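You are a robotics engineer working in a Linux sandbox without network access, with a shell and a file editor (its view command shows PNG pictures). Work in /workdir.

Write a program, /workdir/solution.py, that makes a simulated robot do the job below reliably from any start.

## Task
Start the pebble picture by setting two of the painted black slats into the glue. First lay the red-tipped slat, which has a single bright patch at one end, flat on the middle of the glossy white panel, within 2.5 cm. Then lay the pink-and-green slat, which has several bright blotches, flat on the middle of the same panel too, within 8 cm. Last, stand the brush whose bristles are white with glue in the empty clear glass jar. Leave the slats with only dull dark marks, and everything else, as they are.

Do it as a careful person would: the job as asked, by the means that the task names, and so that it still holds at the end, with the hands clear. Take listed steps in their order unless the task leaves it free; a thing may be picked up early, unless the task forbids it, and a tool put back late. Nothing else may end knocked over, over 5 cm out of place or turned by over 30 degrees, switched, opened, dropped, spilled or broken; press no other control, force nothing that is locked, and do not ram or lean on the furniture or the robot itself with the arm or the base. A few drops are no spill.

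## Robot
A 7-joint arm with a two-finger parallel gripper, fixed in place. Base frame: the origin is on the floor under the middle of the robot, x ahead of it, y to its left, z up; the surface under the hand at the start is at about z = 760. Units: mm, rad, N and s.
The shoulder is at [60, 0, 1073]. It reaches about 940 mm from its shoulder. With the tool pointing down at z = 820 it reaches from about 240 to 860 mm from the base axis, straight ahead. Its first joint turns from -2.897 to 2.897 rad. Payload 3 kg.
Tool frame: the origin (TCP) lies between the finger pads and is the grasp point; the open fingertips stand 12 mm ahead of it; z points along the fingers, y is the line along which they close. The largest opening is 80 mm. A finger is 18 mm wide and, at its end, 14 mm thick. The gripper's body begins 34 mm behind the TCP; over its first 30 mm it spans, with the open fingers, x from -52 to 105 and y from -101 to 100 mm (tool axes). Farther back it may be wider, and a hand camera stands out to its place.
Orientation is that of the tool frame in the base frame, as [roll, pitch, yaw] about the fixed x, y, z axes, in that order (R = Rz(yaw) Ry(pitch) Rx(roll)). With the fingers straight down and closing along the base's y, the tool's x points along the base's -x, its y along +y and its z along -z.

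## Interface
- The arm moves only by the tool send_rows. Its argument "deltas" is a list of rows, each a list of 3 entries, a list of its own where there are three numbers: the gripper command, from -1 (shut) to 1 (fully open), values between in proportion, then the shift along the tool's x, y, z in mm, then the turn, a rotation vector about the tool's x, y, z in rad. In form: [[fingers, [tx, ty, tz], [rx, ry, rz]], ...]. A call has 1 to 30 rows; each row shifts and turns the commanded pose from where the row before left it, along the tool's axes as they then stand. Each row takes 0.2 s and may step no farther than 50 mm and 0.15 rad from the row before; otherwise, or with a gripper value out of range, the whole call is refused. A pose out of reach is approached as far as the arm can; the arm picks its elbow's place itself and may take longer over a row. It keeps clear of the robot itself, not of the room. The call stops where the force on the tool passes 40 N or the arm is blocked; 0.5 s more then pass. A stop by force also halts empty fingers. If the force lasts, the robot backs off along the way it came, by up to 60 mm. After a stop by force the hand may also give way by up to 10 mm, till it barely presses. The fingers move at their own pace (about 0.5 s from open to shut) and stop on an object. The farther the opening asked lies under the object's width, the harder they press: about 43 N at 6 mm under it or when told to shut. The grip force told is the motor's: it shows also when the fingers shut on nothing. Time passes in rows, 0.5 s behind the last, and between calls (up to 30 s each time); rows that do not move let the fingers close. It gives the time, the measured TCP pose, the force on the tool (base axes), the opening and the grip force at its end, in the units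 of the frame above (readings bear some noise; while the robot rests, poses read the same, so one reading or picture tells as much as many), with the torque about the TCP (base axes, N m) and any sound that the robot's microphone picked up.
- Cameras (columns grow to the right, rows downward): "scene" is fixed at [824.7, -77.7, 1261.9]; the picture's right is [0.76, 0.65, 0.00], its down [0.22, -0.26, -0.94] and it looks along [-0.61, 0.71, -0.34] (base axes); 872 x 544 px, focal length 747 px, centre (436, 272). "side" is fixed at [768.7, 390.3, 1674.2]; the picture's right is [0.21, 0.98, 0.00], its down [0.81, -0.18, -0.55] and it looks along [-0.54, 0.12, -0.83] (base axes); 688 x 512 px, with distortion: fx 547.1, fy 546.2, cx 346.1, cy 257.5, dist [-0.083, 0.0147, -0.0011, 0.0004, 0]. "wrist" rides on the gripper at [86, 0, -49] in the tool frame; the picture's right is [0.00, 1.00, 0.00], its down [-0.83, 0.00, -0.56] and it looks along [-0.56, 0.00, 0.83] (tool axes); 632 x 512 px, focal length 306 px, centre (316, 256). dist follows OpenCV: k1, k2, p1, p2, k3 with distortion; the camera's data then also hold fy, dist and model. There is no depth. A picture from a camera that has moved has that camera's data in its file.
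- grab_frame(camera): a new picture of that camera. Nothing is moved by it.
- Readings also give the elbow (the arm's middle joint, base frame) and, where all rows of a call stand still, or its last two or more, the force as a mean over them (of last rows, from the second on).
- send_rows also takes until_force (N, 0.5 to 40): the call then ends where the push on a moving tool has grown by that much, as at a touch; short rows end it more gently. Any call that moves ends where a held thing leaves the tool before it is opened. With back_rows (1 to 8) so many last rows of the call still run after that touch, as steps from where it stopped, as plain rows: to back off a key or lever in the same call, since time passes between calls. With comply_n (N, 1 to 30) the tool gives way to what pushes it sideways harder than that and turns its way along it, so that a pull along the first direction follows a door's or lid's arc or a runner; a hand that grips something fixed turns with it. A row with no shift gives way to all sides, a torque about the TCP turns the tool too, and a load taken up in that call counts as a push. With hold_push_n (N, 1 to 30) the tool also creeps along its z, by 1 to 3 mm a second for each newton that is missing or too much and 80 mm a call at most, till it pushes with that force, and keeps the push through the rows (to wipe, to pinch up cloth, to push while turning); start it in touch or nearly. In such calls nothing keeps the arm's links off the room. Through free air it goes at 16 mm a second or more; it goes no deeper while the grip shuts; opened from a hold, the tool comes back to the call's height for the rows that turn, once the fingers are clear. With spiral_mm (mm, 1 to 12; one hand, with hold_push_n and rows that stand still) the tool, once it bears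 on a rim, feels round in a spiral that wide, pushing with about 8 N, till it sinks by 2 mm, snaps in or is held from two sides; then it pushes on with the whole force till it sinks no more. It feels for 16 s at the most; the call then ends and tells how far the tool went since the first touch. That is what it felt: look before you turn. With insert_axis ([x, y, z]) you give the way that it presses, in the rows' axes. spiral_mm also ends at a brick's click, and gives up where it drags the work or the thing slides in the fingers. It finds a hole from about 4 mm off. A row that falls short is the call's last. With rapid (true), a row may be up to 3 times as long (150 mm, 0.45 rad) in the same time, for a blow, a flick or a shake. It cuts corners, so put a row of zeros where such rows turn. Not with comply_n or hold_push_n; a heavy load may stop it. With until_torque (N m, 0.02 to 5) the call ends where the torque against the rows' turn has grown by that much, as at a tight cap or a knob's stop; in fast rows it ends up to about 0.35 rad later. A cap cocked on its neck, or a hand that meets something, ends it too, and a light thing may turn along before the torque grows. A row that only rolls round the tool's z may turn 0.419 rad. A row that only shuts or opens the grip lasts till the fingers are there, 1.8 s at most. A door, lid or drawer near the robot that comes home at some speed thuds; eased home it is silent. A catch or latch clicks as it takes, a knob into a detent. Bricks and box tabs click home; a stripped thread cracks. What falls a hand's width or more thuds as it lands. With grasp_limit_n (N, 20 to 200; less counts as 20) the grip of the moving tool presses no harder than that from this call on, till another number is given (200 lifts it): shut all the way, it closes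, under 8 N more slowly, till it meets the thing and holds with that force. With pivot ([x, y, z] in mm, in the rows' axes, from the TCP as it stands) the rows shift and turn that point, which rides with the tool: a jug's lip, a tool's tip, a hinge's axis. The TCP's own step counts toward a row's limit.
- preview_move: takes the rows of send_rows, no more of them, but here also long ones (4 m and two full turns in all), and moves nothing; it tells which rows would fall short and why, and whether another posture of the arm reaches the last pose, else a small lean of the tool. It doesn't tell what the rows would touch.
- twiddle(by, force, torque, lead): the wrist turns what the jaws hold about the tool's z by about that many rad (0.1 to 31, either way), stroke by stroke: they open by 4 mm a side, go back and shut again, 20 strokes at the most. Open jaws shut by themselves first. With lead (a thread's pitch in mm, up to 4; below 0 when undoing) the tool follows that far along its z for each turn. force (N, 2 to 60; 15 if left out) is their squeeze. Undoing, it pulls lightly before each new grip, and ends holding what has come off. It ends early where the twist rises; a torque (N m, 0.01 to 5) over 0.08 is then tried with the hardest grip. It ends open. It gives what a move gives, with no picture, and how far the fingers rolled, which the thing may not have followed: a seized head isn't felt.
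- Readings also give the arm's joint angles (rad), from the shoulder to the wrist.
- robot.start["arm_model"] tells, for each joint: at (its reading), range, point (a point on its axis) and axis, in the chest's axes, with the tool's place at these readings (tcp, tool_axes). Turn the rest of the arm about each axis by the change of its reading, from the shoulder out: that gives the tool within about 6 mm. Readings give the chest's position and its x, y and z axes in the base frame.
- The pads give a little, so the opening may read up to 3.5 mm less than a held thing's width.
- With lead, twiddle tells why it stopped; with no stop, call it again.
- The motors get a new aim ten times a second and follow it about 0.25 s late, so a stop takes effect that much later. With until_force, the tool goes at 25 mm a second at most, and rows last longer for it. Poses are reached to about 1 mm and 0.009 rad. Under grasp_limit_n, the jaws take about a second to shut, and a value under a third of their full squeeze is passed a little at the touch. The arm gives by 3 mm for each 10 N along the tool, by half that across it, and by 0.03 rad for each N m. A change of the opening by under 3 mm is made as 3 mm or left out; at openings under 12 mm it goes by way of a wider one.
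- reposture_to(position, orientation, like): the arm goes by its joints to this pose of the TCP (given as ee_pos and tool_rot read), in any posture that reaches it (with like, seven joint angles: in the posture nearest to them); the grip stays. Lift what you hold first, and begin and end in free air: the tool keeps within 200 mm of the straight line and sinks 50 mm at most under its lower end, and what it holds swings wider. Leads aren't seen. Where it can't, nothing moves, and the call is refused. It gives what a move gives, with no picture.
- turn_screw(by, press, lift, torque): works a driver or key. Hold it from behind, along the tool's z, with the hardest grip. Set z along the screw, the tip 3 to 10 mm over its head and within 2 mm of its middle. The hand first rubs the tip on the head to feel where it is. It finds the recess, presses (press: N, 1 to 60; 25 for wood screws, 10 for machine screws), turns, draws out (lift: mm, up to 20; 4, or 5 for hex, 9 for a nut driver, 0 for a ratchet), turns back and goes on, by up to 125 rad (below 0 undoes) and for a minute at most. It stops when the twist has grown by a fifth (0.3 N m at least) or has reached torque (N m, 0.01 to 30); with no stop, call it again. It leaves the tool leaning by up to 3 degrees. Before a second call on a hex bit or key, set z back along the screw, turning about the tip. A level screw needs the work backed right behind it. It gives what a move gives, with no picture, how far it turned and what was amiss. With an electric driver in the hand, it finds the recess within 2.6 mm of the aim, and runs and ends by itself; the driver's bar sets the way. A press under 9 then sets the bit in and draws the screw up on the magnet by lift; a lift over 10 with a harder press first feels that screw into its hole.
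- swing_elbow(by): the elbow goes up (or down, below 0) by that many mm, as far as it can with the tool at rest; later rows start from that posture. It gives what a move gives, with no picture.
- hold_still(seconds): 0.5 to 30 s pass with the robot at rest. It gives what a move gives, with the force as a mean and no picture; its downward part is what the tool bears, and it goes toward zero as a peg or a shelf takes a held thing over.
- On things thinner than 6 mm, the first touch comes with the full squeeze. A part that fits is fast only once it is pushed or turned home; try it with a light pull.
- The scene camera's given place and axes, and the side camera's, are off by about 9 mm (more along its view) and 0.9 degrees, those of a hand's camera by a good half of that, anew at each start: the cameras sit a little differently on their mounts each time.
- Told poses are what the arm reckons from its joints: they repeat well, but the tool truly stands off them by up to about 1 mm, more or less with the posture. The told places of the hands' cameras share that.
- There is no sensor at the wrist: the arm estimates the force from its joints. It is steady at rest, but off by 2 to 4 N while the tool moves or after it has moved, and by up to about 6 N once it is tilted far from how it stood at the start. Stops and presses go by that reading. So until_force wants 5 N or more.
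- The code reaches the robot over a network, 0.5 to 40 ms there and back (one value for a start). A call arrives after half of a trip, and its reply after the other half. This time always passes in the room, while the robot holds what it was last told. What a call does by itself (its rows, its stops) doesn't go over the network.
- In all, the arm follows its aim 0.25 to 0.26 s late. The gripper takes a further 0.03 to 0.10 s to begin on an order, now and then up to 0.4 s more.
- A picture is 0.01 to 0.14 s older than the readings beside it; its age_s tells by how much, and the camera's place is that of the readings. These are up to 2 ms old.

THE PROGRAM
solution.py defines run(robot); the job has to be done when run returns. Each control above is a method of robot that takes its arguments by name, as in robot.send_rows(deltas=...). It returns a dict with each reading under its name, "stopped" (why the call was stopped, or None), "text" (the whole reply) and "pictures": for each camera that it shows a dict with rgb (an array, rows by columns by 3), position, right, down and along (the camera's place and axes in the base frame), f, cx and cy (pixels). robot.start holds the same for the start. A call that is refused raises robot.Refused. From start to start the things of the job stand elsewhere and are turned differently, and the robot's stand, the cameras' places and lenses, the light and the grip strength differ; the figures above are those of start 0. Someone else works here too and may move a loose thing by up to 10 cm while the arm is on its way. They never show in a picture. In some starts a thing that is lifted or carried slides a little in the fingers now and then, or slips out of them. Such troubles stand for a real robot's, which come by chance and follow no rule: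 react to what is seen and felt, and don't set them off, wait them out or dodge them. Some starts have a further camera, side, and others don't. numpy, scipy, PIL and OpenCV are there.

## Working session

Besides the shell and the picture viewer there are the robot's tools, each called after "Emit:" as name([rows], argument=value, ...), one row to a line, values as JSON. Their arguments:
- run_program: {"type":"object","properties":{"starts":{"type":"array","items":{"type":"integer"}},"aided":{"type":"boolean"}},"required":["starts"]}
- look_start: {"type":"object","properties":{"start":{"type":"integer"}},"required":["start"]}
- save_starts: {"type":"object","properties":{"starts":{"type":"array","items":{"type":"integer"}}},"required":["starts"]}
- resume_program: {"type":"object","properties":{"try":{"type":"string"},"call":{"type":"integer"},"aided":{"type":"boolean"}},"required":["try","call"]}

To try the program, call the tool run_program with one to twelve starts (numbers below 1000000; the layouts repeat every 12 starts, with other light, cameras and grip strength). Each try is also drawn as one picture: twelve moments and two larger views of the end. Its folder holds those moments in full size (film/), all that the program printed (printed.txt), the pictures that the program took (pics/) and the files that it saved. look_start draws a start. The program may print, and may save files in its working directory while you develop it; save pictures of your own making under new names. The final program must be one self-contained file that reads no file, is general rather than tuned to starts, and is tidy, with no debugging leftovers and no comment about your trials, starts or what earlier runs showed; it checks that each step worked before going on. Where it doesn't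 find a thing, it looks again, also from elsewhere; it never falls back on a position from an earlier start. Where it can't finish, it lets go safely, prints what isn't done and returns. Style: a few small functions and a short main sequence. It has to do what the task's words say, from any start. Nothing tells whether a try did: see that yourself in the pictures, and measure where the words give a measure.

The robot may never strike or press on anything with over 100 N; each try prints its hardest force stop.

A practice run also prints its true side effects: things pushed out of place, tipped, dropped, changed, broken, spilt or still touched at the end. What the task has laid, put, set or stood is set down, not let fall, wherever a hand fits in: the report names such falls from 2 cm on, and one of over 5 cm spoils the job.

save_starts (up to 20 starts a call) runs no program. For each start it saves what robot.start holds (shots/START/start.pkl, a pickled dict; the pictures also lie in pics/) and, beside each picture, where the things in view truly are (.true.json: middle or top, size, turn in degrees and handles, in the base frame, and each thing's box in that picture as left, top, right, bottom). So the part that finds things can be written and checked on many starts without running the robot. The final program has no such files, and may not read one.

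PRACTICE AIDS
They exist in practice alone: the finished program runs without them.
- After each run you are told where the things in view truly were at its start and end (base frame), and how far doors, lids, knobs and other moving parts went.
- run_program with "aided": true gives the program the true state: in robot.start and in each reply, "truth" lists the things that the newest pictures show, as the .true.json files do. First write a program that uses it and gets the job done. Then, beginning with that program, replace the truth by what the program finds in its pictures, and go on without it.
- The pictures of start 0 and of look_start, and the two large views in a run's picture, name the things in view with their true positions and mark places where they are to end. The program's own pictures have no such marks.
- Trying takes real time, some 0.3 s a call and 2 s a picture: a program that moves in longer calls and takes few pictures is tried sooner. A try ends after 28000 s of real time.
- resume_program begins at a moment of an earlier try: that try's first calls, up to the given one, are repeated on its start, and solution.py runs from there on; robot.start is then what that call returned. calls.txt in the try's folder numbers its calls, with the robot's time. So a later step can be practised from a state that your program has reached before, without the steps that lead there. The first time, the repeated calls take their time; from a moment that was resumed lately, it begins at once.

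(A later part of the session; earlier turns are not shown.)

Emit:
run_program(starts=[312,313,314,315,316,317,318,319,320,321,322,323], aided=true)

```text
start 312: the program ran to its end; ended at 198 s after 117 calls; force stops 0; side effects: none; picture: runs/019_start312/film.png
truly, at the start (base frame, mm): red-tipped slat middle [232.0, 727.0, 772.0], turned -2.0 degrees; glued panel top [346.0, 707.0, 768.0], turned 2.0 degrees; pink-and-green slat middle [149.0, 756.0, 772.0], turned 68.0 degrees; glue brush middle [530.0, 668.0, 764.0], turned -141.0 degrees; rinsing jar middle [268.0, 488.0, 807.0], turned -120.0 degrees; red-streaked slat middle [120.0, 450.0, 764.0], turned 0.0 degrees; blue-dabbed slat middle [50.0, 450.0, 764.0], turned 0.0 degrees; paper sheet middle [350.0, 700.0, 760.0], its own corners [[245.0, 552.0, 760.0], [455.0, 552.0, 761.0], [455.0, 848.0, 761.0], [245.0, 849.0, 760.0]], 100% lying open; glued panel middle [343.0, 707.0, 764.0], turned 2.0 degrees
truly, at the end (base frame, mm): red-tipped slat middle [343.0, 708.0, 772.0], turned -89.0 degrees; glued panel top [346.0, 708.0, 768.0], turned 2.0 degrees; pink-and-green slat middle [338.0, 661.0, 772.0], turned 90.0 degrees; glue brush middle [258.0, 470.0, 841.0], turned 62.0 degrees; rinsing jar middle [268.0, 488.0, 807.0], turned -120.0 degrees; red-streaked slat middle [120.0, 450.0, 764.0], turned 0.0 degrees; blue-dabbed slat middle [50.0, 450.0, 764.0], turned 0.0 degrees; painted board middle [164.0, 705.0, 764.0], turned -1.0 degrees; glued panel middle [343.0, 708.0, 764.0], turned 2.0 degrees; paper sheet middle [350.0, 700.0, 760.0], its own corners [[245.0, 552.0, 760.0], [455.0, 552.0, 761.0], [455.0, 849.0, 761.0], [245.0, 849.0, 760.0]],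 100% lying open; red-blotched slat middle [-20.0, 450.0, 764.0], turned 0.0 degrees
Setback with the pink-and-green slat: it slipped out of the fingers.
Both slats lie in the glue and the brush stands in the jar.

start 313: the program ran to its end; ended at 167 s after 100 calls; force stops 0; side effects: none; picture: runs/019_start313/film.png
truly, at the start (base frame, mm): red-tipped slat middle [157.0, 753.0, 772.0], turned -2.0 degrees; glued panel top [296.0, 707.0, 768.0], turned 2.0 degrees; pink-and-green slat middle [88.0, 732.0, 772.0], turned 0.0 degrees; glue brush middle [436.0, 791.0, 764.0], turned -106.0 degrees; rinsing jar middle [628.0, 340.0, 807.0], turned 68.0 degrees
truly, at the end (base frame, mm): red-tipped slat middle [296.0, 710.0, 772.0], turned -89.0 degrees; glued panel top [296.0, 708.0, 768.0], turned 1.0 degrees; pink-and-green slat middle [286.0, 664.0, 772.0], turned -89.0 degrees; glue brush middle [611.0, 345.0, 838.0], turned -12.0 degrees; rinsing jar middle [628.0, 340.0, 807.0], turned 68.0 degrees; veined round pebble middle [590.0, 541.0, 767.0], turned 156.0 degrees; round pebble middle [606.0, 550.0, 769.0], turned 61.0 degrees; speckled round pebble middle [623.0, 550.0, 767.0], turned -52.0 degrees; small long pebble middle [578.0, 550.0, 766.0], turned -76.0 degrees; small veined round pebble middle [637.0, 549.0, 767.0], turned 10.0 degrees; chipped pebble middle [590.0, 556.0, 768.0], turned -159.0 degrees; speckled round pebble middle [655.0, 550.0, 767.0], turned -123.0 degrees; round pebble middle [674.0, 545.0, 770.0], turned -145.0 degrees; speckled long pebble middle [629.0, 562.0, 766.0], turned 124.0 degrees; small veined angular pebble middle [580.0, 565.0, 767.0], turned 112.0 degrees; speckled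 round pebble middle [644.0, 565.0, 770.0], turned -73.0 degrees
truly, parts that move: blower dial turns from 0 (shut) to 100 (open) degrees: -0 at the start, -0 to -0 on the way, -0 at the end
Both slats lie in the glue and the brush stands in the jar.

start 314: the program ran to its end; ended at 152 s after 94 calls; force stops 0; side effects: none; picture: runs/019_start314/film.png
truly, at the start (base frame, mm): red-tipped slat middle [161.0, 754.0, 772.0], turned -2.0 degrees; glued panel top [303.0, 686.0, 768.0], turned -174.0 degrees; pink-and-green slat middle [117.0, 728.0, 772.0], turned 178.0 degrees; glue brush middle [492.0, 630.0, 764.0], turned 56.0 degrees; rinsing jar middle [270.0, 446.0, 807.0], turned 0.0 degrees
truly, at the end (base frame, mm): red-tipped slat middle [299.0, 695.0, 772.0], turned -84.0 degrees; glued panel top [304.0, 689.0, 768.0], turned -174.0 degrees; pink-and-green slat middle [303.0, 649.0, 772.0], turned 96.0 degrees; glue brush middle [258.0, 425.0, 843.0], turned 60.0 degrees; rinsing jar middle [270.0, 446.0, 807.0], turned 0.0 degrees; red-streaked slat middle [70.0, 450.0, 764.0], turned 0.0 degrees; blue-dabbed slat middle [0.0, 450.0, 764.0], turned 0.0 degrees; glued panel middle [307.0, 689.0, 764.0], turned -174.0 degrees; paper sheet middle [300.0, 701.0, 760.0], its own corners [[195.0, 552.0, 760.0], [405.0, 552.0, 761.0], [405.0, 849.0, 761.0], [195.0, 849.0, 760.0]], 100% lying open; painted board middle [114.0, 706.0, 764.0], turned -1.0 degrees; red-blotched slat middle [-70.0, 450.0, 764.0], turned 0.0 degrees
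Setback with the pink-and-green slat: the fingers missed it.
Both slats lie in the glue and the brush stands in the jar.

start 315: the program ran to its end; ended at 146 s after 88 calls; force stops 0; side effects: none; picture: runs/019_start315/film.png
truly, at the start (base frame, mm): red-tipped slat middle [144.0, 760.0, 772.0], turned -2.0 degrees; glued panel top [334.0, 798.0, 768.0], turned -99.0 degrees; pink-and-green slat middle [64.0, 737.0, 772.0], turned 36.0 degrees; glue brush middle [240.0, 521.0, 764.0], turned -152.0 degrees; rinsing jar middle [410.0, 377.0, 807.0], turned -78.0 degrees; red-blotched slat middle [-70.0, 450.0, 764.0], turned 0.0 degrees; blue-dabbed slat middle [0.0, 450.0, 764.0], turned 0.0 degrees; paint brush middle [-199.0, 535.0, 764.0], turned 178.0 degrees; red-streaked slat middle [70.0, 450.0, 764.0], turned 0.0 degrees; bare panel middle [-150.0, 665.0, 764.0], turned 2.0 degrees
truly, at the end (base frame, mm): red-tipped slat middle [332.0, 798.0, 772.0], turned -60.0 degrees; glued panel top [334.0, 800.0, 768.0], turned -99.0 degrees; pink-and-green slat middle [364.0, 762.0, 772.0], turned -60.0 degrees; glue brush middle [422.0, 367.0, 836.0], turned 141.0 degrees; rinsing jar middle [410.0, 377.0, 807.0], turned -78.0 degrees; veined round pebble middle [590.0, 541.0, 767.0], turned 156.0 degrees; small long pebble middle [578.0, 550.0, 766.0], turned -76.0 degrees; chipped pebble middle [590.0, 556.0, 768.0], turned -159.0 degrees; round pebble middle [606.0, 550.0, 769.0], turned 61.0 degrees; small veined round pebble middle [614.0, 540.0, 766.0], turned 23.0 degrees; small veined angular pebble middle [580.0, 565.0, 767.0], turned 112.0 degrees; speckled round pebble middle [623.0, 550.0, 767.0], turned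 -52.0 degrees; large angular pebble middle [591.0, 579.0, 771.0], turned -46.0 degrees; small chipped pebble middle [645.0, 540.0, 766.0], turned -26.0 degrees; veined angular pebble middle [614.0, 569.0, 767.0], turned 130.0 degrees; small veined round pebble middle [637.0, 549.0, 767.0], turned 10.0 degrees
truly, parts that move: blower dial turns from 0 (shut) to 100 (open) degrees: -0 at the start, -0 to -0 on the way, -0 at the end
Both slats lie in the glue and the brush stands in the jar.

start 316: the program ran to its end; ended at 174 s after 103 calls; force stops 0; side effects: none; picture: runs/019_start316/film.png
truly, at the start (base frame, mm): red-tipped slat middle [114.0, 718.0, 772.0], turned -2.0 degrees; glued panel top [246.0, 707.0, 768.0], turned 2.0 degrees; pink-and-green slat middle [27.0, 727.0, 772.0], turned 5.0 degrees; glue brush middle [436.0, 778.0, 764.0], turned -167.0 degrees; rinsing jar middle [324.0, 477.0, 807.0], turned 7.0 degrees; red-blotched slat middle [-120.0, 450.0, 764.0], turned 0.0 degrees; blue-dabbed slat middle [-50.0, 450.0, 764.0], turned 0.0 degrees; paint brush middle [-249.0, 535.0, 764.0], turned 178.0 degrees; red-streaked slat middle [20.0, 450.0, 764.0], turned 0.0 degrees; bare panel middle [-200.0, 665.0, 764.0], turned 2.0 degrees; unpainted slat middle [-350.0, 630.0, 764.0], turned 1.0 degrees; unpainted slat middle [-398.0, 636.0, 764.0], turned 0.0 degrees
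truly, at the end (base frame, mm): red-tipped slat middle [245.0, 710.0, 772.0], turned -89.0 degrees; glued panel top [246.0, 708.0, 768.0], turned 2.0 degrees; pink-and-green slat middle [234.0, 663.0, 772.0], turned -89.0 degrees; glue brush middle [309.0, 471.0, 837.0], turned 16.0 degrees; rinsing jar middle [324.0, 477.0, 807.0], turned 7.0 degrees; paper sheet middle [250.0, 700.0, 760.0], its own corners [[145.0, 552.0, 760.0], [355.0, 552.0, 761.0], [355.0, 849.0, 761.0], [145.0, 849.0, 760.0]], 100% lying open; glued panel middle [243.0, 708.0, 764.0], turned 2.0 degrees; small long pebble middle [528.0, 550.0, 766.0], turned -76.0 degrees; small veined angular pebble middle [530.0, 565.0, 767.0], turned 112.0 degrees; red-streaked slat middle [20.0, 450.0, 764.0], turned 0.0 degrees; veined round pebble middle [540.0, 541.0, 767.0], turned 156.0 degrees; chipped pebble middle [540.0, 556.0, 768.0], turned -159.0 degrees; large angular pebble middle [541.0, 579.0, 771.0], turned -46.0 degrees; long pebble middle [530.0, 602.0, 767.0], turned 104.0 degrees; long pebble middle [529.0, 618.0, 766.0], turned -66.0 degrees; round pebble middle [556.0, 550.0, 769.0], turned 61.0 degrees
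truly, parts that move: blower dial turns from 0 (shut) to 100 (open) degrees: -0 at the start, -0 to -0 on the way, -0 at the end
Both slats lie in the glue and the brush stands in the jar.

start 317: the program ran to its end; ended at 126 s after 80 calls; force stops 0; side effects: none; picture: runs/019_start317/film.png
truly, at the start (base frame, mm): red-tipped slat middle [225.0, 700.0, 772.0], turned -2.0 degrees; glued panel top [400.0, 789.0, 768.0], turned -63.0 degrees; pink-and-green slat middle [137.0, 716.0, 772.0], turned -71.0 degrees; glue brush middle [486.0, 563.0, 764.0], turned 64.0 degrees; rinsing jar middle [472.0, 367.0, 807.0], turned 179.0 degrees; red-streaked slat middle [120.0, 450.0, 764.0], turned 0.0 degrees; paper sheet middle [350.0, 700.0, 760.0], its own corners [[245.0, 552.0, 760.0], [455.0, 552.0, 761.0], [455.0, 848.0, 760.0], [245.0, 848.0, 760.0]], 100% lying open; small long pebble middle [628.0, 550.0, 766.0], turned -76.0 degrees; veined round pebble middle [640.0, 541.0, 767.0], turned 156.0 degrees; small veined angular pebble middle [630.0, 565.0, 767.0], turned 112.0 degrees; chipped pebble middle [640.0, 556.0, 768.0], turned -159.0 degrees
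truly, at the end (base frame, mm): red-tipped slat middle [398.0, 791.0, 772.0], turned -54.0 degrees; glued panel top [400.0, 791.0, 768.0], turned -63.0 degrees; pink-and-green slat middle [410.0, 744.0, 772.0], turned -53.0 degrees; glue brush middle [459.0, 356.0, 837.0], turned 38.0 degrees; rinsing jar middle [472.0, 367.0, 807.0], turned 179.0 degrees; small long pebble middle [628.0, 550.0, 766.0], turned -76.0 degrees; veined round pebble middle [640.0, 541.0, 767.0], turned 156.0 degrees; small veined angular pebble middle [630.0, 565.0, 767.0], turned 112.0 degrees; chipped pebble middle [640.0, 556.0, 768.0], turned -159.0 degrees; round pebble middle [656.0, 550.0, 769.0], turned 61.0 degrees; large angular pebble middle [641.0, 579.0, 771.0], turned -46.0 degrees; small veined round pebble middle [664.0, 540.0, 766.0], turned 23.0 degrees; long pebble middle [630.0, 602.0, 767.0], turned 104.0 degrees; speckled round pebble middle [673.0, 550.0, 767.0], turned -52.0 degrees; veined angular pebble middle [664.0, 569.0, 767.0], turned 130.0 degrees; angular pebble middle [650.0, 597.0, 768.0], turned -158.0 degrees
truly, parts that move: blower dial turns from 0 (shut) to 100 (open) degrees: -0 at the start, -0 to -0 on the way, -0 at the end
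Both slats lie in the glue and the brush stands in the jar.

start 318: the program ran to its end; ended at 221 s after 143 calls; force stops 0; side effects: none; picture: runs/019_start318/film.png
truly, at the start (base frame, mm): red-tipped slat middle [109.0, 702.0, 772.0], turned -2.0 degrees; glued panel top [246.0, 707.0, 768.0], turned 2.0 degrees; pink-and-green slat middle [30.0, 704.0, 772.0], turned 59.0 degrees; glue brush middle [368.0, 519.0, 764.0], turned -30.0 degrees; rinsing jar middle [468.0, 352.0, 807.0], turned 106.0 degrees; red-blotched slat middle [-120.0, 450.0, 764.0], turned 0.0 degrees; blue-dabbed slat middle [-50.0, 450.0, 764.0], turned 0.0 degrees; red-streaked slat middle [20.0, 450.0, 764.0], turned 0.0 degrees; paint brush middle [-249.0, 535.0, 764.0], turned 178.0 degrees; bare panel middle [-200.0, 665.0, 764.0], turned 2.0 degrees
truly, at the end (base frame, mm): red-tipped slat middle [244.0, 702.0, 772.0], turned -178.0 degrees; glued panel top [247.0, 708.0, 768.0], turned 2.0 degrees; pink-and-green slat middle [197.0, 711.0, 772.0], turned 2.0 degrees; glue brush middle [454.0, 371.0, 844.0], turned -52.0 degrees; rinsing jar middle [468.0, 352.0, 807.0], turned 106.0 degrees; veined round pebble middle [540.0, 541.0, 767.0], turned 156.0 degrees; small long pebble middle [528.0, 550.0, 766.0], turned -76.0 degrees; chipped pebble middle [540.0, 556.0, 768.0], turned -159.0 degrees; round pebble middle [556.0, 550.0, 769.0], turned 61.0 degrees; small veined angular pebble middle [530.0, 565.0, 767.0], turned 112.0 degrees; small veined round pebble middle [564.0, 540.0, 766.0], turned 23.0 degrees; speckled round pebble middle [573.0, 550.0, 767.0], turned -52.0 degrees; large angular pebble middle [541.0, 579.0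, 771.0], turned -46.0 degrees; veined angular pebble middle [564.0, 569.0, 767.0], turned 130.0 degrees; small veined round pebble middle [587.0, 549.0, 767.0], turned 10.0 degrees; small chipped pebble middle [595.0, 540.0, 766.0], turned -26.0 degrees
Setback with the red-tipped slat: it slipped out of the fingers.
Setback with the red-tipped slat: it slipped out of the fingers.
Setback with the red-tipped slat: it slipped out of the fingers.
Setback with the pink-and-green slat: it slipped out of the fingers.
Both slats lie in the glue and the brush stands in the jar.

start 319: the program ran to its end; ended at 145 s after 95 calls; force stops 0; side effects: none; picture: runs/019_start319/film.png
truly, at the start (base frame, mm): red-tipped slat middle [138.0, 738.0, 772.0], turned -2.0 degrees; glued panel top [296.0, 707.0, 768.0], turned 2.0 degrees; pink-and-green slat middle [88.0, 732.0, 772.0], turned 0.0 degrees; glue brush middle [464.0, 621.0, 764.0], turned 146.0 degrees; rinsing jar middle [457.0, 417.0, 807.0], turned 32.0 degrees
truly, at the end (base frame, mm): red-tipped slat middle [294.0, 706.0, 772.0], turned -89.0 degrees; glued panel top [296.0, 708.0, 768.0], turned 2.0 degrees; pink-and-green slat middle [283.0, 659.0, 772.0], turned -89.0 degrees; glue brush middle [475.0, 401.0, 844.0], turned 137.0 degrees; rinsing jar middle [457.0, 417.0, 807.0], turned 32.0 degrees; veined round pebble middle [590.0, 541.0, 767.0], turned 156.0 degrees; small long pebble middle [578.0, 550.0, 766.0], turned -76.0 degrees; chipped pebble middle [590.0, 556.0, 768.0], turned -159.0 degrees; small veined round pebble middle [614.0, 540.0, 766.0], turned 23.0 degrees; round pebble middle [606.0, 550.0, 769.0], turned 61.0 degrees; small veined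 angular pebble middle [580.0, 565.0, 767.0], turned 112.0 degrees; speckled round pebble middle [623.0, 550.0, 767.0], turned -52.0 degrees; large angular pebble middle [591.0, 579.0, 771.0], turned -46.0 degrees; small chipped pebble middle [645.0, 540.0, 766.0], turned -26.0 degrees; small veined round pebble middle [637.0, 549.0, 767.0], turned 10.0 degrees; veined angular pebble middle [614.0, 569.0, 767.0], turned 130.0 degrees
Setback with the glue brush: it slipped out of the fingers.
Both slats lie in the glue and the brush stands in the jar.

start 320: the program ran to its end; ended at 125 s after 78 calls; force stops 0; side effects: none; picture: runs/019_start320/film.png
truly, at the start (base frame, mm): red-tipped slat middle [682.0, 379.0, 772.0], turned -92.0 degrees; glued panel top [721.0, 237.0, 768.0], turned 92.0 degrees; pink-and-green slat middle [698.0, 450.0, 772.0], turned 132.0 degrees; glue brush middle [662.0, 109.0, 764.0], turned -5.0 degrees; rinsing jar middle [343.0, 358.0, 807.0], turned 86.0 degrees; red-streaked slat middle [400.0, 480.0, 764.0], turned -90.0 degrees; blue-dabbed slat middle [400.0, 550.0, 764.0], turned -90.0 degrees
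truly, at the end (base frame, mm): red-tipped slat middle [723.0, 236.0, 772.0], turned -178.0 degrees; glued panel top [722.0, 237.0, 768.0], turned 92.0 degrees; pink-and-green slat middle [676.0, 241.0, 772.0], turned -178.0 degrees; glue brush middle [328.0, 341.0, 842.0], turned 46.0 degrees; rinsing jar middle [343.0, 358.0, 807.0], turned 86.0 degrees; red-streaked slat middle [400.0, 480.0, 764.0], turned -90.0 degrees; blue-dabbed slat middle [400.0, 550.0, 764.0], turned -90.0 degrees; red-blotched slat middle [400.0, 620.0, 764.0], turned -90.0 degrees
truly, parts that move: blower dial turns from 0 (shut) to 100 (open) degrees: -0 at the start, -0 to -0 on the way, -0 at the end
Both slats lie in the glue and the brush stands in the jar.

start 321: the program ran to its end; ended at 124 s after 75 calls; force stops 0; side effects: none; picture: runs/019_start321/film.png
truly, at the start (base frame, mm): red-tipped slat middle [751.0, -151.0, 772.0], turned -92.0 degrees; glued panel top [792.0, -341.0, 768.0], turned -67.0 degrees; pink-and-green slat middle [723.0, -51.0, 772.0], turned -80.0 degrees; glue brush middle [547.0, -297.0, 764.0], turned 104.0 degrees; rinsing jar middle [437.0, -187.0, 807.0], turned -66.0 degrees; red-streaked slat middle [450.0, -70.0, 764.0], turned -90.0 degrees; blue-dabbed slat middle [450.0, 0.0, 764.0], turned -90.0 degrees; red-blotched slat middle [450.0, 70.0, 764.0], turned -90.0 degrees; painted board middle [705.0, -114.0, 764.0], turned -91.0 degrees; paper sheet middle [700.0, -300.0, 760.0], its own corners [[551.0, -195.0, 760.0], [551.0, -405.0, 761.0], [848.0, -405.0, 760.0], [848.0, -195.0, 760.0]], 100% lying open; bare panel middle [665.0, 150.0, 764.0], turned -88.0 degrees; paint brush middle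 [535.0, 199.0, 764.0], turned 88.0 degrees
truly, at the end (base frame, mm): red-tipped slat middle [791.0, -342.0, 772.0], turned 22.0 degrees; glued panel top [793.0, -341.0, 768.0], turned -67.0 degrees; pink-and-green slat middle [745.0, -350.0, 772.0], turned -158.0 degrees; glue brush middle [431.0, -170.0, 838.0], turned -70.0 degrees; rinsing jar middle [437.0, -187.0, 807.0], turned -66.0 degrees; red-streaked slat middle [450.0, -70.0, 764.0], turned -90.0 degrees; blue-dabbed slat middle [450.0, 0.0, 764.0], turned -90.0 degrees; red-blotched slat middle [450.0, 70.0, 764.0], turned -90.0 degrees; painted board middle [706.0, -115.0, 764.0], turned -91.0 degrees; paper sheet middle [700.0, -300.0, 760.0], its own corners [[552.0, -194.0, 760.0], [551.0, -404.0, 761.0], [848.0, -405.0, 760.0], [849.0, -195.0, 760.0]], 100% lying open
truly, parts that move: blower dial turns from 0 (shut) to 100 (open) degrees: -0 at the start, -0 to -0 on the way, -0 at the end
Both slats lie in the glue and the brush stands in the jar.

start 322: the program ran to its end; ended at 127 s after 81 calls; force stops 0; side effects: none; picture: runs/019_start322/film.png
truly, at the start (base frame, mm): red-tipped slat middle [707.0, 364.0, 772.0], turned -92.0 degrees; glued panel top [734.0, 213.0, 768.0], turned -98.0 degrees; pink-and-green slat middle [654.0, 477.0, 772.0], turned 177.0 degrees; glue brush middle [749.0, 22.0, 764.0], turned -40.0 degrees; rinsing jar middle [437.0, 175.0, 807.0], turned 119.0 degrees; round pebble middle [495.0, -124.0, 770.0], turned 125.0 degrees; large long pebble middle [492.0, -181.0, 768.0], turned 97.0 degrees; speckled round pebble middle [497.0, -146.0, 768.0], turned -159.0 degrees; large angular pebble middle [507.0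, -167.0, 770.0], turned 99.0 degrees; large long pebble middle [495.0, -208.0, 768.0], turned -49.0 degrees; speckled round pebble middle [500.0, -105.0, 767.0], turned 147.0 degrees; small veined round pebble middle [499.0, -87.0, 767.0], turned -80.0 degrees; round pebble middle [506.0, -199.0, 767.0], turned -37.0 degrees; long pebble middle [513.0, -133.0, 767.0], turned -131.0 degrees; round pebble middle [515.0, -115.0, 768.0], turned -149.0 degrees; round pebble middle [518.0, -147.0, 768.0], turned -108.0 degrees
truly, at the end (base frame, mm): red-tipped slat middle [732.0, 214.0, 772.0], turned 172.0 degrees; glued panel top [735.0, 213.0, 768.0], turned -98.0 degrees; pink-and-green slat middle [687.0, 229.0, 772.0], turned 172.0 degrees; glue brush middle [422.0, 181.0, 836.0], turned -22.0 degrees; rinsing jar middle [437.0, 175.0, 807.0], turned 119.0 degrees; paper sheet middle [651.0, 250.0, 760.0], its own corners [[502.0, 355.0, 760.0], [502.0, 145.0, 761.0], [799.0, 145.0, 760.0], [799.0, 355.0, 760.0]], 100% lying open; red-streaked slat middle [400.0, 480.0, 764.0], turned -90.0 degrees; small veined angular pebble middle [515.0, -30.0, 767.0], turned 22.0 degrees; veined round pebble middle [491.0, -40.0, 767.0], turned 66.0 degrees; chipped pebble middle [506.0, -40.0, 768.0], turned 111.0 degrees; large angular pebble middle [529.0, -41.0, 771.0], turned -136.0 degrees; round pebble middle [500.0, -56.0, 769.0], turned -29.0 degrees; speckled chipped pebble middle [563.0, -43.0, 768.0], turned 171.0 degrees; glued panel middle [736.0, 216.0, 764.0], turned -98.0 degrees; painted board middle [655.0, 436.0, 764.0], turned -91.0 degrees; angular pebble middle [537.0, -65.0, 769.0], turned -60.0 degrees
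truly, parts that move: blower dial turns from 0 (shut) to 100 (open) degrees: -0 at the start, -0 to -0 on the way, -0 at the end; blower fan turns from 0 (shut) to 360 (open) degrees: -0 at the start, -0 to -0 on the way, -0 at the end
Both slats lie in the glue and the brush stands in the jar.

start 323: the program ran to its end; ended at 153 s after 94 calls; force stops 0; side effects: none; picture: runs/019_start323/film.png
truly, at the start (base frame, mm): red-tipped slat middle [195.0, 803.0, 772.0], turned -2.0 degrees; glued panel top [402.0, 834.0, 768.0], turned 10.0 degrees; pink-and-green slat middle [138.0, 782.0, 772.0], turned 0.0 degrees; glue brush middle [441.0, 609.0, 764.0], turned 13.0 degrees; rinsing jar middle [485.0, 454.0, 807.0], turned -90.0 degrees; red-streaked slat middle [120.0, 500.0, 764.0], turned 0.0 degrees; blue-dabbed slat middle [50.0, 500.0, 764.0], turned 0.0 degrees; red-blotched slat middle [-20.0, 500.0, 764.0], turned 0.0 degrees; painted board middle [164.0, 755.0, 764.0], turned -1.0 degrees
truly, at the end (base frame, mm): red-tipped slat middle [402.0, 838.0, 772.0], turned -30.0 degrees; glued panel top [403.0, 836.0, 768.0], turned 10.0 degrees; pink-and-green slat middle [432.0, 800.0, 772.0], turned -30.0 degrees; glue brush middle [469.0, 454.0, 836.0], turned -2.0 degrees; rinsing jar middle [485.0, 454.0, 807.0], turned -90.0 degrees; small long pebble middle [628.0, 600.0, 766.0], turned -76.0 degrees; veined round pebble middle [640.0, 591.0, 767.0], turned 156.0 degrees; small veined angular pebble middle [630.0, 615.0, 767.0], turned 112.0 degrees; chipped pebble middle [640.0, 606.0, 768.0], turned -159.0 degrees; round pebble middle [656.0, 600.0, 769.0], turned 61.0 degrees; large angular pebble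 middle [641.0, 629.0, 771.0], turned -46.0 degrees; small veined round pebble middle [664.0, 590.0, 766.0], turned 23.0 degrees; long pebble middle [630.0, 652.0, 767.0], turned 104.0 degrees; veined angular pebble middle [664.0, 619.0, 767.0], turned 130.0 degrees; speckled round pebble middle [673.0, 600.0, 767.0], turned -52.0 degrees; long pebble middle [629.0, 668.0, 766.0], turned -66.0 degrees
Setback with the pink-and-green slat: it slipped out of the fingers.
Both slats lie in the glue and the brush stands in the jar.
```

```bash
cd /workdir; cp dev/sol.py solution.py; grep -n "open(\|pickle\|truth\|trace" solution.py; md5sum solution.py
```

```text
ec7f26f82698a48cd15386c8cf1ef78a  solution.py
```

Emit:
run_program(starts=[1000,1001,1002,1003,1004,1005,1006,1007,1008,1009,1010,1011])

```text
start 1000: the program ran to its end; ended at 184 s after 103 calls; force stops 0; side effects: none; picture: runs/020_start1000/film.png
truly, at the start (base frame, mm): red-tipped slat middle [114.0, 718.0, 772.0], turned -2.0 degrees; glued panel top [246.0, 707.0, 768.0], turned 2.0 degrees; pink-and-green slat middle [27.0, 727.0, 772.0], turned 5.0 degrees; glue brush middle [436.0, 778.0, 764.0], turned -167.0 degrees; rinsing jar middle [324.0, 477.0, 807.0], turned 7.0 degrees; red-blotched slat middle [-120.0, 450.0, 764.0], turned 0.0 degrees; blue-dabbed slat middle [-50.0, 450.0, 764.0], turned 0.0 degrees; red-streaked slat middle [20.0, 450.0, 764.0], turned 0.0 degrees; paint brush middle [-249.0, 535.0, 764.0], turned 178.0 degrees; bare panel middle [-200.0, 665.0, 764.0], turned 2.0 degrees
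truly, at the end (base frame, mm): red-tipped slat middle [243.0, 708.0, 772.0], turned -89.0 degrees; glued panel top [246.0, 708.0, 768.0], turned 2.0 degrees; pink-and-green slat middle [245.0, 663.0, 772.0], turned -89.0 degrees; glue brush middle [306.0, 477.0, 838.0], turned 1.0 degrees; rinsing jar middle [324.0, 477.0, 807.0], turned 7.0 degrees; paper sheet middle [250.0, 701.0, 760.0], its own corners [[145.0, 552.0, 760.0], [355.0, 552.0, 761.0], [355.0, 849.0, 761.0], [145.0, 849.0, 760.0]], 100% lying open; glued panel middle [243.0, 708.0, 764.0], turned 2.0 degrees; small long pebble middle [528.0, 550.0, 766.0], turned -76.0 degrees; red-streaked slat middle [20.0, 450.0, 764.0], turned 0.0 degrees; small veined angular pebble middle [530.0, 565.0, 767.0], turned 112.0 degrees; veined round pebble middle [540.0, 541.0, 767.0], turned 156.0 degrees; chipped pebble middle [540.0, 556.0, 768.0], turned -159.0 degrees; large angular pebble middle [541.0, 579.0, 771.0], turned -46.0 degrees; long pebble middle [530.0, 602.0, 767.0], turned 104.0 degrees; long pebble middle [529.0, 618.0, 766.0], turned -66.0 degrees; round pebble middle [556.0, 550.0, 769.0], turned 61.0 degrees
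truly, parts that move: blower dial turns from 0 (shut) to 100 (open) degrees: -0 at the start, -0 to -0 on the way, -0 at the end
Both slats lie in the glue and the brush stands in the jar.

start 1001: the program ran to its end; ended at 160 s after 104 calls; force stops 0; side effects: none; picture: runs/020_start1001/film.png
truly, at the start (base frame, mm): red-tipped slat middle [225.0, 700.0, 772.0], turned -2.0 degrees; glued panel top [400.0, 789.0, 768.0], turned -63.0 degrees; pink-and-green slat middle [137.0, 716.0, 772.0], turned -71.0 degrees; glue brush middle [486.0, 563.0, 764.0], turned 64.0 degrees; rinsing jar middle [472.0, 367.0, 807.0], turned 179.0 degrees
truly, at the end (base frame, mm): red-tipped slat middle [399.0, 788.0, 772.0], turned -55.0 degrees; glued panel top [400.0, 791.0, 768.0], turned -63.0 degrees; pink-and-green slat middle [419.0, 746.0, 772.0], turned -55.0 degrees; glue brush middle [455.0, 355.0, 840.0], turned 39.0 degrees; rinsing jar middle [472.0, 367.0, 807.0], turned 179.0 degrees; small long pebble middle [628.0, 550.0, 766.0], turned -76.0 degrees; veined round pebble middle [640.0, 541.0, 767.0], turned 156.0 degrees; small veined angular pebble middle [630.0, 565.0, 767.0], turned 112.0 degrees; chipped pebble middle [640.0, 556.0, 768.0], turned -159.0 degrees; round pebble middle [656.0, 550.0, 769.0], turned 61.0 degrees; large angular pebble middle [641.0, 579.0, 771.0], turned -46.0 degrees; small veined round pebble middle [664.0, 540.0, 766.0], turned 23.0 degrees; long pebble middle [630.0, 602.0, 767.0], turned 104.0 degrees; speckled round pebble middle [673.0, 550.0, 767.0], turned -52.0 degrees; veined angular pebble middle [664.0, 569.0, 767.0], turned 130.0 degrees; angular pebble middle [650.0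, 597.0, 768.0], turned -158.0 degrees
truly, parts that move: blower dial turns from 0 (shut) to 100 (open) degrees: -0 at the start, -0 to -0 on the way, -0 at the end
Setback with the glue brush: it slipped out of the fingers.
Both slats lie in the glue and the brush stands in the jar.

start 1002: the program ran to its end; ended at 151 s after 97 calls; force stops 0; side effects: none; picture: runs/020_start1002/film.png
truly, at the start (base frame, mm): red-tipped slat middle [109.0, 702.0, 772.0], turned -2.0 degrees; glued panel top [246.0, 707.0, 768.0], turned 2.0 degrees; pink-and-green slat middle [30.0, 704.0, 772.0], turned 59.0 degrees; glue brush middle [368.0, 519.0, 764.0], turned -30.0 degrees; rinsing jar middle [468.0, 352.0, 807.0], turned 106.0 degrees
truly, at the end (base frame, mm): red-tipped slat middle [245.0, 705.0, 772.0], turned -89.0 degrees; glued panel top [246.0, 708.0, 768.0], turned 2.0 degrees; pink-and-green slat middle [235.0, 750.0, 772.0], turned 91.0 degrees; glue brush middle [457.0, 365.0, 837.0], turned -51.0 degrees; rinsing jar middle [468.0, 352.0, 807.0], turned 106.0 degrees; veined round pebble middle [540.0, 541.0, 767.0], turned 156.0 degrees; small long pebble middle [528.0, 550.0, 766.0], turned -76.0 degrees; chipped pebble middle [540.0, 556.0, 768.0], turned -159.0 degrees; round pebble middle [556.0, 550.0, 769.0], turned 61.0 degrees; small veined angular pebble middle [530.0, 565.0, 767.0], turned 112.0 degrees; speckled round pebble middle [573.0, 550.0, 767.0], turned -52.0 degrees; large angular pebble middle [541.0, 579.0, 771.0], turned -46.0 degrees; veined angular pebble middle [564.0, 569.0, 767.0], turned 130.0 degrees; small veined round pebble middle [587.0, 549.0, 767.0], turned 10.0 degrees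; speckled long pebble middle [579.0, 562.0, 766.0], turned 124.0 degrees; long pebble middle [530.0, 602.0, 767.0], turned 104.0 degrees
truly, parts that move: blower dial turns from 0 (shut) to 100 (open) degrees: -0 at the start, -0 to -0 on the way, -0 at the end
Both slats lie in the glue and the brush stands in the jar.

start 1003: the program ran to its end; ended at 125 s after 83 calls; force stops 1, the hardest at 40 N; side effects: none; picture: runs/020_start1003/film.png
truly, at the start (base frame, mm): red-tipped slat middle [138.0, 738.0, 772.0], turned -2.0 degrees; glued panel top [296.0, 707.0, 768.0], turned 2.0 degrees; pink-and-green slat middle [88.0, 732.0, 772.0], turned 0.0 degrees; glue brush middle [464.0, 621.0, 764.0], turned 146.0 degrees; rinsing jar middle [457.0, 417.0, 807.0], turned 32.0 degrees; red-streaked slat middle [70.0, 450.0, 764.0], turned 0.0 degrees; blue-dabbed slat middle [0.0, 450.0, 764.0], turned 0.0 degrees; paper sheet middle [300.0, 700.0, 760.0], its own corners [[195.0, 552.0, 760.0], [405.0, 552.0, 761.0], [405.0, 848.0, 761.0], [195.0, 849.0, 760.0]], 100% lying open; glued panel middle [293.0, 707.0, 764.0], turned 2.0 degrees
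truly, at the end (base frame, mm): red-tipped slat middle [295.0, 709.0, 774.0], turned -97.0 degrees; glued panel top [296.0, 710.0, 770.0], turned 1.0 degrees; pink-and-green slat middle [292.0, 664.0, 774.0], turned -97.0 degrees; glue brush middle [471.0, 407.0, 837.0], turned 143.0 degrees; rinsing jar middle [457.0, 417.0, 807.0], turned 32.0 degrees; veined round pebble middle [590.0, 541.0, 767.0], turned 156.0 degrees; small long pebble middle [578.0, 550.0, 766.0], turned -76.0 degrees; chipped pebble middle [590.0, 556.0, 768.0], turned -159.0 degrees; round pebble middle [606.0, 550.0, 769.0], turned 61.0 degrees; small veined round pebble middle [614.0, 540.0, 766.0], turned 23.0 degrees; small veined angular pebble middle [580.0, 565.0, 767.0], turned 112.0 degrees; speckled round pebble middle [623.0, 550.0, 767.0], turned -52.0 degrees; large angular pebble middle [591.0, 579.0, 771.0], turned -46.0 degrees; small chipped pebble middle [645.0, 540.0, 766.0], turned -26.0 degrees; small veined round pebble middle [637.0, 549.0, 767.0], turned 10.0 degrees; veined angular pebble middle [614.0, 569.0, 767.0], turned 130.0 degrees
Both slats lie in the glue and the brush stands in the jar.

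start 1004: the program ran to its end; ended at 131 s after 80 calls; force stops 0; side effects: none; picture: runs/020_start1004/film.png
truly, at the start (base frame, mm): red-tipped slat middle [682.0, 379.0, 772.0], turned -92.0 degrees; glued panel top [721.0, 237.0, 768.0], turned 92.0 degrees; pink-and-green slat middle [698.0, 450.0, 772.0], turned 132.0 degrees; glue brush middle [662.0, 109.0, 764.0], turned -5.0 degrees; rinsing jar middle [343.0, 358.0, 807.0], turned 86.0 degrees; red-streaked slat middle [400.0, 480.0, 764.0], turned -90.0 degrees; blue-dabbed slat middle [400.0, 550.0, 764.0], turned -90.0 degrees; red-blotched slat middle [400.0, 620.0, 764.0], turned -90.0 degrees
truly, at the end (base frame, mm): red-tipped slat middle [723.0, 232.0, 772.0], turned -178.0 degrees; glued panel top [722.0, 238.0, 768.0], turned 92.0 degrees; pink-and-green slat middle [677.0, 236.0, 772.0], turned -178.0 degrees; glue brush middle [331.0, 346.0, 837.0], turned 44.0 degrees; rinsing jar middle [343.0, 358.0, 807.0], turned 86.0 degrees; red-streaked slat middle [400.0, 480.0, 764.0], turned -90.0 degrees; blue-dabbed slat middle [400.0, 550.0, 764.0], turned -90.0 degrees; red-blotched slat middle [400.0, 620.0, 764.0], turned -90.0 degrees
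truly, parts that move: blower dial turns from 0 (shut) to 100 (open) degrees: -0 at the start, -0 to -0 on the way, -0 at the end
Both slats lie in the glue and the brush stands in the jar.

start 1005: the program ran to its end; ended at 170 s after 95 calls; force stops 0; side effects: none; picture: runs/020_start1005/film.png
truly, at the start (base frame, mm): red-tipped slat middle [751.0, -151.0, 772.0], turned -92.0 degrees; glued panel top [792.0, -341.0, 768.0], turned -67.0 degrees; pink-and-green slat middle [723.0, -51.0, 772.0], turned -80.0 degrees; glue brush middle [547.0, -297.0, 764.0], turned 104.0 degrees; rinsing jar middle [437.0, -187.0, 807.0], turned -66.0 degrees; red-blotched slat middle [450.0, 70.0, 764.0], turned -90.0 degrees; blue-dabbed slat middle [450.0, 0.0, 764.0], turned -90.0 degrees; red-streaked slat middle [450.0, -70.0, 764.0], turned -90.0 degrees; paint brush middle [535.0, 199.0, 764.0], turned 88.0 degrees; bare panel middle [665.0, 150.0, 764.0], turned -88.0 degrees
truly, at the end (base frame, mm): red-tipped slat middle [795.0, -340.0, 772.0], turned 23.0 degrees; glued panel top [794.0, -341.0, 768.0], turned -67.0 degrees; pink-and-green slat middle [749.0, -348.0, 772.0], turned -157.0 degrees; glue brush middle [433.0, -172.0, 836.0], turned -74.0 degrees; rinsing jar middle [437.0, -187.0, 807.0], turned -66.0 degrees; red-streaked slat middle [450.0, -70.0, 764.0], turned -90.0 degrees; blue-dabbed slat middle [450.0, 0.0, 764.0], turned -90.0 degrees; red-blotched slat middle [450.0, 70.0, 764.0], turned -90.0 degrees; painted board middle [706.0, -114.0, 764.0], turned -91.0 degrees; paper sheet middle [701.0, -300.0, 760.0], its own corners [[552.0, -195.0, 760.0], [552.0, -405.0, 761.0], [849.0, -405.0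, 760.0], [849.0, -195.0, 760.0]], 100% lying open
truly, parts that move: blower dial turns from 0 (shut) to 100 (open) degrees: -0 at the start, -0 to -0 on the way, -0 at the end
Setback with the red-tipped slat: the fingers missed it.
Both slats lie in the glue and the brush stands in the jar.

start 1006: the program ran to its end; ended at 120 s after 77 calls; force stops 0; side effects: none; picture: runs/020_start1006/film.png
truly, at the start (base frame, mm): red-tipped slat middle [707.0, 364.0, 772.0], turned -92.0 degrees; glued panel top [734.0, 213.0, 768.0], turned -98.0 degrees; pink-and-green slat middle [654.0, 477.0, 772.0], turned 177.0 degrees; glue brush middle [749.0, 22.0, 764.0], turned -40.0 degrees; rinsing jar middle [437.0, 175.0, 807.0], turned 119.0 degrees; large angular pebble middle [529.0, -41.0, 771.0], turned -136.0 degrees; small veined angular pebble middle [515.0, -30.0, 767.0], turned 22.0 degrees; chipped pebble middle [506.0, -40.0, 768.0], turned 111.0 degrees; small long pebble middle [500.0, -28.0, 766.0], turned -166.0 degrees; veined round pebble middle [491.0, -40.0, 767.0], turned 66.0 degrees; round pebble middle [500.0, -56.0, 769.0], turned -29.0 degrees; long pebble middle [552.0, -30.0, 767.0], turned 14.0 degrees; angular pebble middle [547.0, -50.0, 768.0], turned 112.0 degrees; veined angular pebble middle [519.0, -64.0, 767.0], turned 40.0 degrees; angular pebble middle [537.0, -65.0, 769.0], turned -60.0 degrees; speckled chipped pebble middle [563.0, -43.0, 768.0], turned 171.0 degrees
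truly, at the end (base frame, mm): red-tipped slat middle [733.0, 215.0, 772.0], turned 171.0 degrees; glued panel top [735.0, 214.0, 768.0], turned -98.0 degrees; pink-and-green slat middle [688.0, 231.0, 772.0], turned 171.0 degrees; glue brush middle [422.0, 181.0, 836.0], turned -21.0 degrees; rinsing jar middle [437.0, 175.0, 807.0], turned 119.0 degrees; paper sheet middle [650.0, 250.0, 760.0], its own corners [[502.0, 355.0, 760.0], [502.0, 145.0, 761.0], [799.0, 145.0, 760.0], [799.0, 355.0, 760.0]], 100% lying open; red-streaked slat middle [400.0, 480.0, 764.0], turned -90.0 degrees; veined round pebble middle [491.0, -40.0, 767.0], turned 66.0 degrees; chipped pebble middle [506.0, -40.0, 768.0], turned 111.0 degrees; large angular pebble middle [529.0, -41.0, 771.0], turned -136.0 degrees; round pebble middle [500.0, -56.0, 769.0], turned -29.0 degrees; speckled chipped pebble middle [563.0, -43.0, 768.0], turned 171.0 degrees; veined angular pebble middle [519.0, -64.0, 767.0], turned 40.0 degrees; long pebble middle [580.0, -38.0, 767.0], turned 101.0 degrees; glued panel middle [736.0, 217.0, 764.0], turned -98.0 degrees; painted board middle [656.0, 436.0, 764.0], turned -91.0 degrees
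truly, parts that move: blower dial turns from 0 (shut) to 100 (open) degrees: -0 at the start, -0 to -0 on the way, -0 at the end; blower fan turns from 0 (shut) to 360 (open) degrees: -0 at the start, -0 to -0 on the way, -0 at the end
Both slats lie in the glue and the brush stands in the jar.

start 1007: the program ran to its end; ended at 119 s after 77 calls; force stops 0; side effects: none; picture: runs/020_start1007/film.png
truly, at the start (base frame, mm): red-tipped slat middle [195.0, 803.0, 772.0], turned -2.0 degrees; glued panel top [402.0, 834.0, 768.0], turned 10.0 degrees; pink-and-green slat middle [138.0, 782.0, 772.0], turned 0.0 degrees; glue brush middle [441.0, 609.0, 764.0], turned 13.0 degrees; rinsing jar middle [485.0, 454.0, 807.0], turned -90.0 degrees
truly, at the end (base frame, mm): red-tipped slat middle [400.0, 834.0, 772.0], turned -31.0 degrees; glued panel top [402.0, 835.0, 768.0], turned 10.0 degrees; pink-and-green slat middle [430.0, 793.0, 772.0], turned -30.0 degrees; glue brush middle [469.0, 453.0, 836.0], turned -1.0 degrees; rinsing jar middle [485.0, 454.0, 807.0], turned -90.0 degrees; small long pebble middle [628.0, 600.0, 766.0], turned -76.0 degrees; veined round pebble middle [640.0, 591.0, 767.0], turned 156.0 degrees; small veined angular pebble middle [630.0, 615.0, 767.0], turned 112.0 degrees; chipped pebble middle [640.0, 606.0, 768.0], turned -159.0 degrees; round pebble middle [656.0, 600.0, 769.0], turned 61.0 degrees; large angular pebble middle [641.0, 629.0, 771.0], turned -46.0 degrees; small veined round pebble middle [664.0, 590.0, 766.0], turned 23.0 degrees; long pebble middle [630.0, 652.0, 767.0], turned 104.0 degrees; veined angular pebble middle [664.0, 619.0, 767.0], turned 130.0 degrees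; speckled round pebble middle [673.0, 600.0, 767.0], turned -52.0 degrees; long pebble middle [629.0, 668.0, 766.0], turned -66.0 degrees
Both slats lie in the glue and the brush stands in the jar.

start 1008: the program ran to its end; ended at 169 s after 101 calls; force stops 0; side effects: none; picture: runs/020_start1008/film.png
truly, at the start (base frame, mm): red-tipped slat middle [232.0, 727.0, 772.0], turned -2.0 degrees; glued panel top [346.0, 707.0, 768.0], turned 2.0 degrees; pink-and-green slat middle [149.0, 756.0, 772.0], turned 68.0 degrees; glue brush middle [530.0, 668.0, 764.0], turned -141.0 degrees; rinsing jar middle [268.0, 488.0, 807.0], turned -120.0 degrees
truly, at the end (base frame, mm): red-tipped slat middle [344.0, 706.0, 772.0], turned -88.0 degrees; glued panel top [346.0, 709.0, 768.0], turned 1.0 degrees; pink-and-green slat middle [336.0, 659.0, 772.0], turned 92.0 degrees; glue brush middle [257.0, 466.0, 845.0], turned 61.0 degrees; rinsing jar middle [268.0, 488.0, 807.0], turned -120.0 degrees; red-streaked slat middle [120.0, 450.0, 764.0], turned 0.0 degrees; blue-dabbed slat middle [50.0, 450.0, 764.0], turned 0.0 degrees; painted board middle [164.0, 706.0, 764.0], turned -1.0 degrees; glued panel middle [343.0, 709.0, 764.0], turned 1.0 degrees; paper sheet middle [350.0, 701.0, 760.0], its own corners [[245.0, 553.0, 760.0], [455.0, 552.0, 761.0], [455.0, 849.0, 761.0], [245.0, 850.0, 760.0]], 100% lying open; red-blotched slat middle [-20.0, 450.0, 764.0], turned 0.0 degrees
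Both slats lie in the glue and the brush stands in the jar.

start 1009: the program ran to its end; ended at 184 s after 109 calls; force stops 0; side effects: none; picture: runs/020_start1009/film.png
truly, at the start (base frame, mm): red-tipped slat middle [157.0, 753.0, 772.0], turned -2.0 degrees; glued panel top [296.0, 707.0, 768.0], turned 2.0 degrees; pink-and-green slat middle [88.0, 732.0, 772.0], turned 0.0 degrees; glue brush middle [436.0, 791.0, 764.0], turned -106.0 degrees; rinsing jar middle [628.0, 340.0, 807.0], turned 68.0 degrees; red-streaked slat middle [70.0, 450.0, 764.0], turned 0.0 degrees; blue-dabbed slat middle [0.0, 450.0, 764.0], turned 0.0 degrees; red-blotched slat middle [-70.0, 450.0, 764.0], turned 0.0 degrees; painted board middle [114.0, 705.0, 764.0], turned -1.0 degrees; bare panel middle [-150.0, 665.0, 764.0], turned 2.0 degrees; paint brush middle [-199.0, 535.0, 764.0], turned 178.0 degrees; lid middle [-110.0, 830.0, 806.0], turned 0.0 degrees; glued panel middle [293.0, 707.0, 764.0], turned 2.0 degrees; paper sheet middle [300.0, 700.0, 760.0], its own corners [[195.0, 552.0, 760.0], [405.0, 552.0, 761.0], [405.0, 848.0, 761.0], [195.0, 849.0, 760.0]], 100% lying open; red paint pot middle [-110.0, 830.0, 784.0], turned 0.0 degrees
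truly, at the end (base frame, mm): red-tipped slat middle [291.0, 709.0, 772.0], turned -89.0 degrees; glued panel top [296.0, 708.0, 768.0], turned 2.0 degrees; pink-and-green slat middle [291.0, 665.0, 772.0], turned -89.0 degrees; glue brush middle [613.0, 343.0, 836.0], turned -11.0 degrees; rinsing jar middle [628.0, 340.0, 807.0], turned 68.0 degrees; veined round pebble middle [590.0, 541.0, 767.0], turned 156.0 degrees; small veined round pebble middle [614.0, 540.0, 766.0], turned 23.0 degrees; round pebble middle [606.0, 550.0, 769.0], turned 61.0 degrees; small chipped pebble middle [645.0, 540.0, 766.0], turned -26.0 degrees; speckled round pebble middle [623.0, 550.0, 767.0], turned -52.0 degrees; small long pebble middle [578.0, 550.0, 766.0], turned -76.0 degrees; small veined round pebble middle [637.0, 549.0, 767.0], turned 10.0 degrees; chipped pebble middle [590.0, 556.0, 768.0], turned -159.0 degrees; speckled round pebble middle [655.0, 550.0, 767.0], turned -123.0 degrees; round pebble middle [674.0, 545.0, 770.0], turned -145.0 degrees; speckled long pebble middle [629.0, 562.0, 766.0], turned 124.0 degrees
truly, parts that move: blower dial turns from 0 (shut) to 100 (open) degrees: -0 at the start, -0 to -0 on the way, -0 at the end
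Both slats lie in the glue and the brush stands in the jar.

start 1010: the program ran to its end; ended at 163 s after 100 calls; force stops 0; side effects: none; picture: runs/020_start1010/film.png
truly, at the start (base frame, mm): red-tipped slat middle [161.0, 754.0, 772.0], turned -2.0 degrees; glued panel top [303.0, 686.0, 768.0], turned -174.0 degrees; pink-and-green slat middle [117.0, 728.0, 772.0], turned 178.0 degrees; glue brush middle [492.0, 630.0, 764.0], turned 56.0 degrees; rinsing jar middle [270.0, 446.0, 807.0], turned 0.0 degrees; red-blotched slat middle [-70.0, 450.0, 764.0], turned 0.0 degrees; blue-dabbed slat middle [0.0, 450.0, 764.0], turned 0.0 degrees; red-streaked slat middle [70.0, 450.0, 764.0], turned 0.0 degrees; paint brush middle [-199.0, 535.0, 764.0], turned 178.0 degrees; bare panel middle [-150.0, 665.0, 764.0], turned 2.0 degrees
truly, at the end (base frame, mm): red-tipped slat middle [305.0, 690.0, 772.0], turned -86.0 degrees; glued panel top [304.0, 687.0, 768.0], turned -175.0 degrees; pink-and-green slat middle [293.0, 734.0, 772.0], turned 94.0 degrees; glue brush middle [263.0, 431.0, 836.0], turned 64.0 degrees; rinsing jar middle [270.0, 446.0, 807.0], turned 0.0 degrees; red-streaked slat middle [70.0, 450.0, 764.0], turned 0.0 degrees; blue-dabbed slat middle [0.0, 450.0, 764.0], turned 0.0 degrees; glued panel middle [307.0, 688.0, 764.0], turned -175.0 degrees; paper sheet middle [300.0, 701.0, 760.0], its own corners [[195.0, 552.0, 760.0], [405.0, 552.0, 761.0], [405.0, 849.0, 761.0], [195.0, 849.0, 760.0]], 100% lying open; painted board middle [114.0, 705.0, 764.0], turned -1.0 degrees; red-blotched slat middle [-70.0, 450.0, 764.0], turned 0.0 degrees
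Setback with the glue brush: the fingers missed it.
Both slats lie in the glue and the brush stands in the jar.

start 1011: the program ran to its end; ended at 131 s after 83 calls; force stops 0; side effects: none; picture: runs/020_start1011/film.png
truly, at the start (base frame, mm): red-tipped slat middle [144.0, 760.0, 772.0], turned -2.0 degrees; glued panel top [334.0, 798.0, 768.0], turned -99.0 degrees; pink-and-green slat middle [64.0, 737.0, 772.0], turned 36.0 degrees; glue brush middle [240.0, 521.0, 764.0], turned -152.0 degrees; rinsing jar middle [410.0, 377.0, 807.0], turned -78.0 degrees; red-streaked slat middle [70.0, 450.0, 764.0], turned 0.0 degrees; blue-dabbed slat middle [0.0, 450.0, 764.0], turned 0.0 degrees; red-blotched slat middle [-70.0, 450.0, 764.0], turned 0.0 degrees
truly, at the end (base frame, mm): red-tipped slat middle [330.0, 801.0, 772.0], turned -50.0 degrees; glued panel top [334.0, 799.0, 768.0], turned -99.0 degrees; pink-and-green slat middle [368.0, 772.0, 772.0], turned -50.0 degrees; glue brush middle [423.0, 366.0, 837.0], turned 140.0 degrees; rinsing jar middle [410.0, 377.0, 807.0], turned -78.0 degrees; veined round pebble middle [590.0, 541.0, 767.0], turned 156.0 degrees; chipped pebble middle [590.0, 556.0, 768.0], turned -159.0 degrees; round pebble middle [606.0, 550.0, 769.0], turned 61.0 degrees; small veined round pebble middle [614.0, 540.0, 766.0], turned 23.0 degrees; small veined angular pebble middle [580.0, 565.0, 767.0], turned 112.0 degrees; speckled round pebble middle [623.0, 550.0, 767.0], turned -52.0 degrees; large angular pebble middle [591.0, 579.0, 771.0], turned -46.0 degrees; small chipped pebble middle [645.0, 540.0, 766.0], turned -26.0 degrees; veined angular pebble middle [614.0,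 569.0, 767.0], turned 130.0 degrees; small veined round pebble middle [637.0, 549.0, 767.0], turned 10.0 degrees; speckled long pebble middle [629.0, 562.0, 766.0], turned 124.0 degrees
Both slats lie in the glue and the brush stands in the jar.
```

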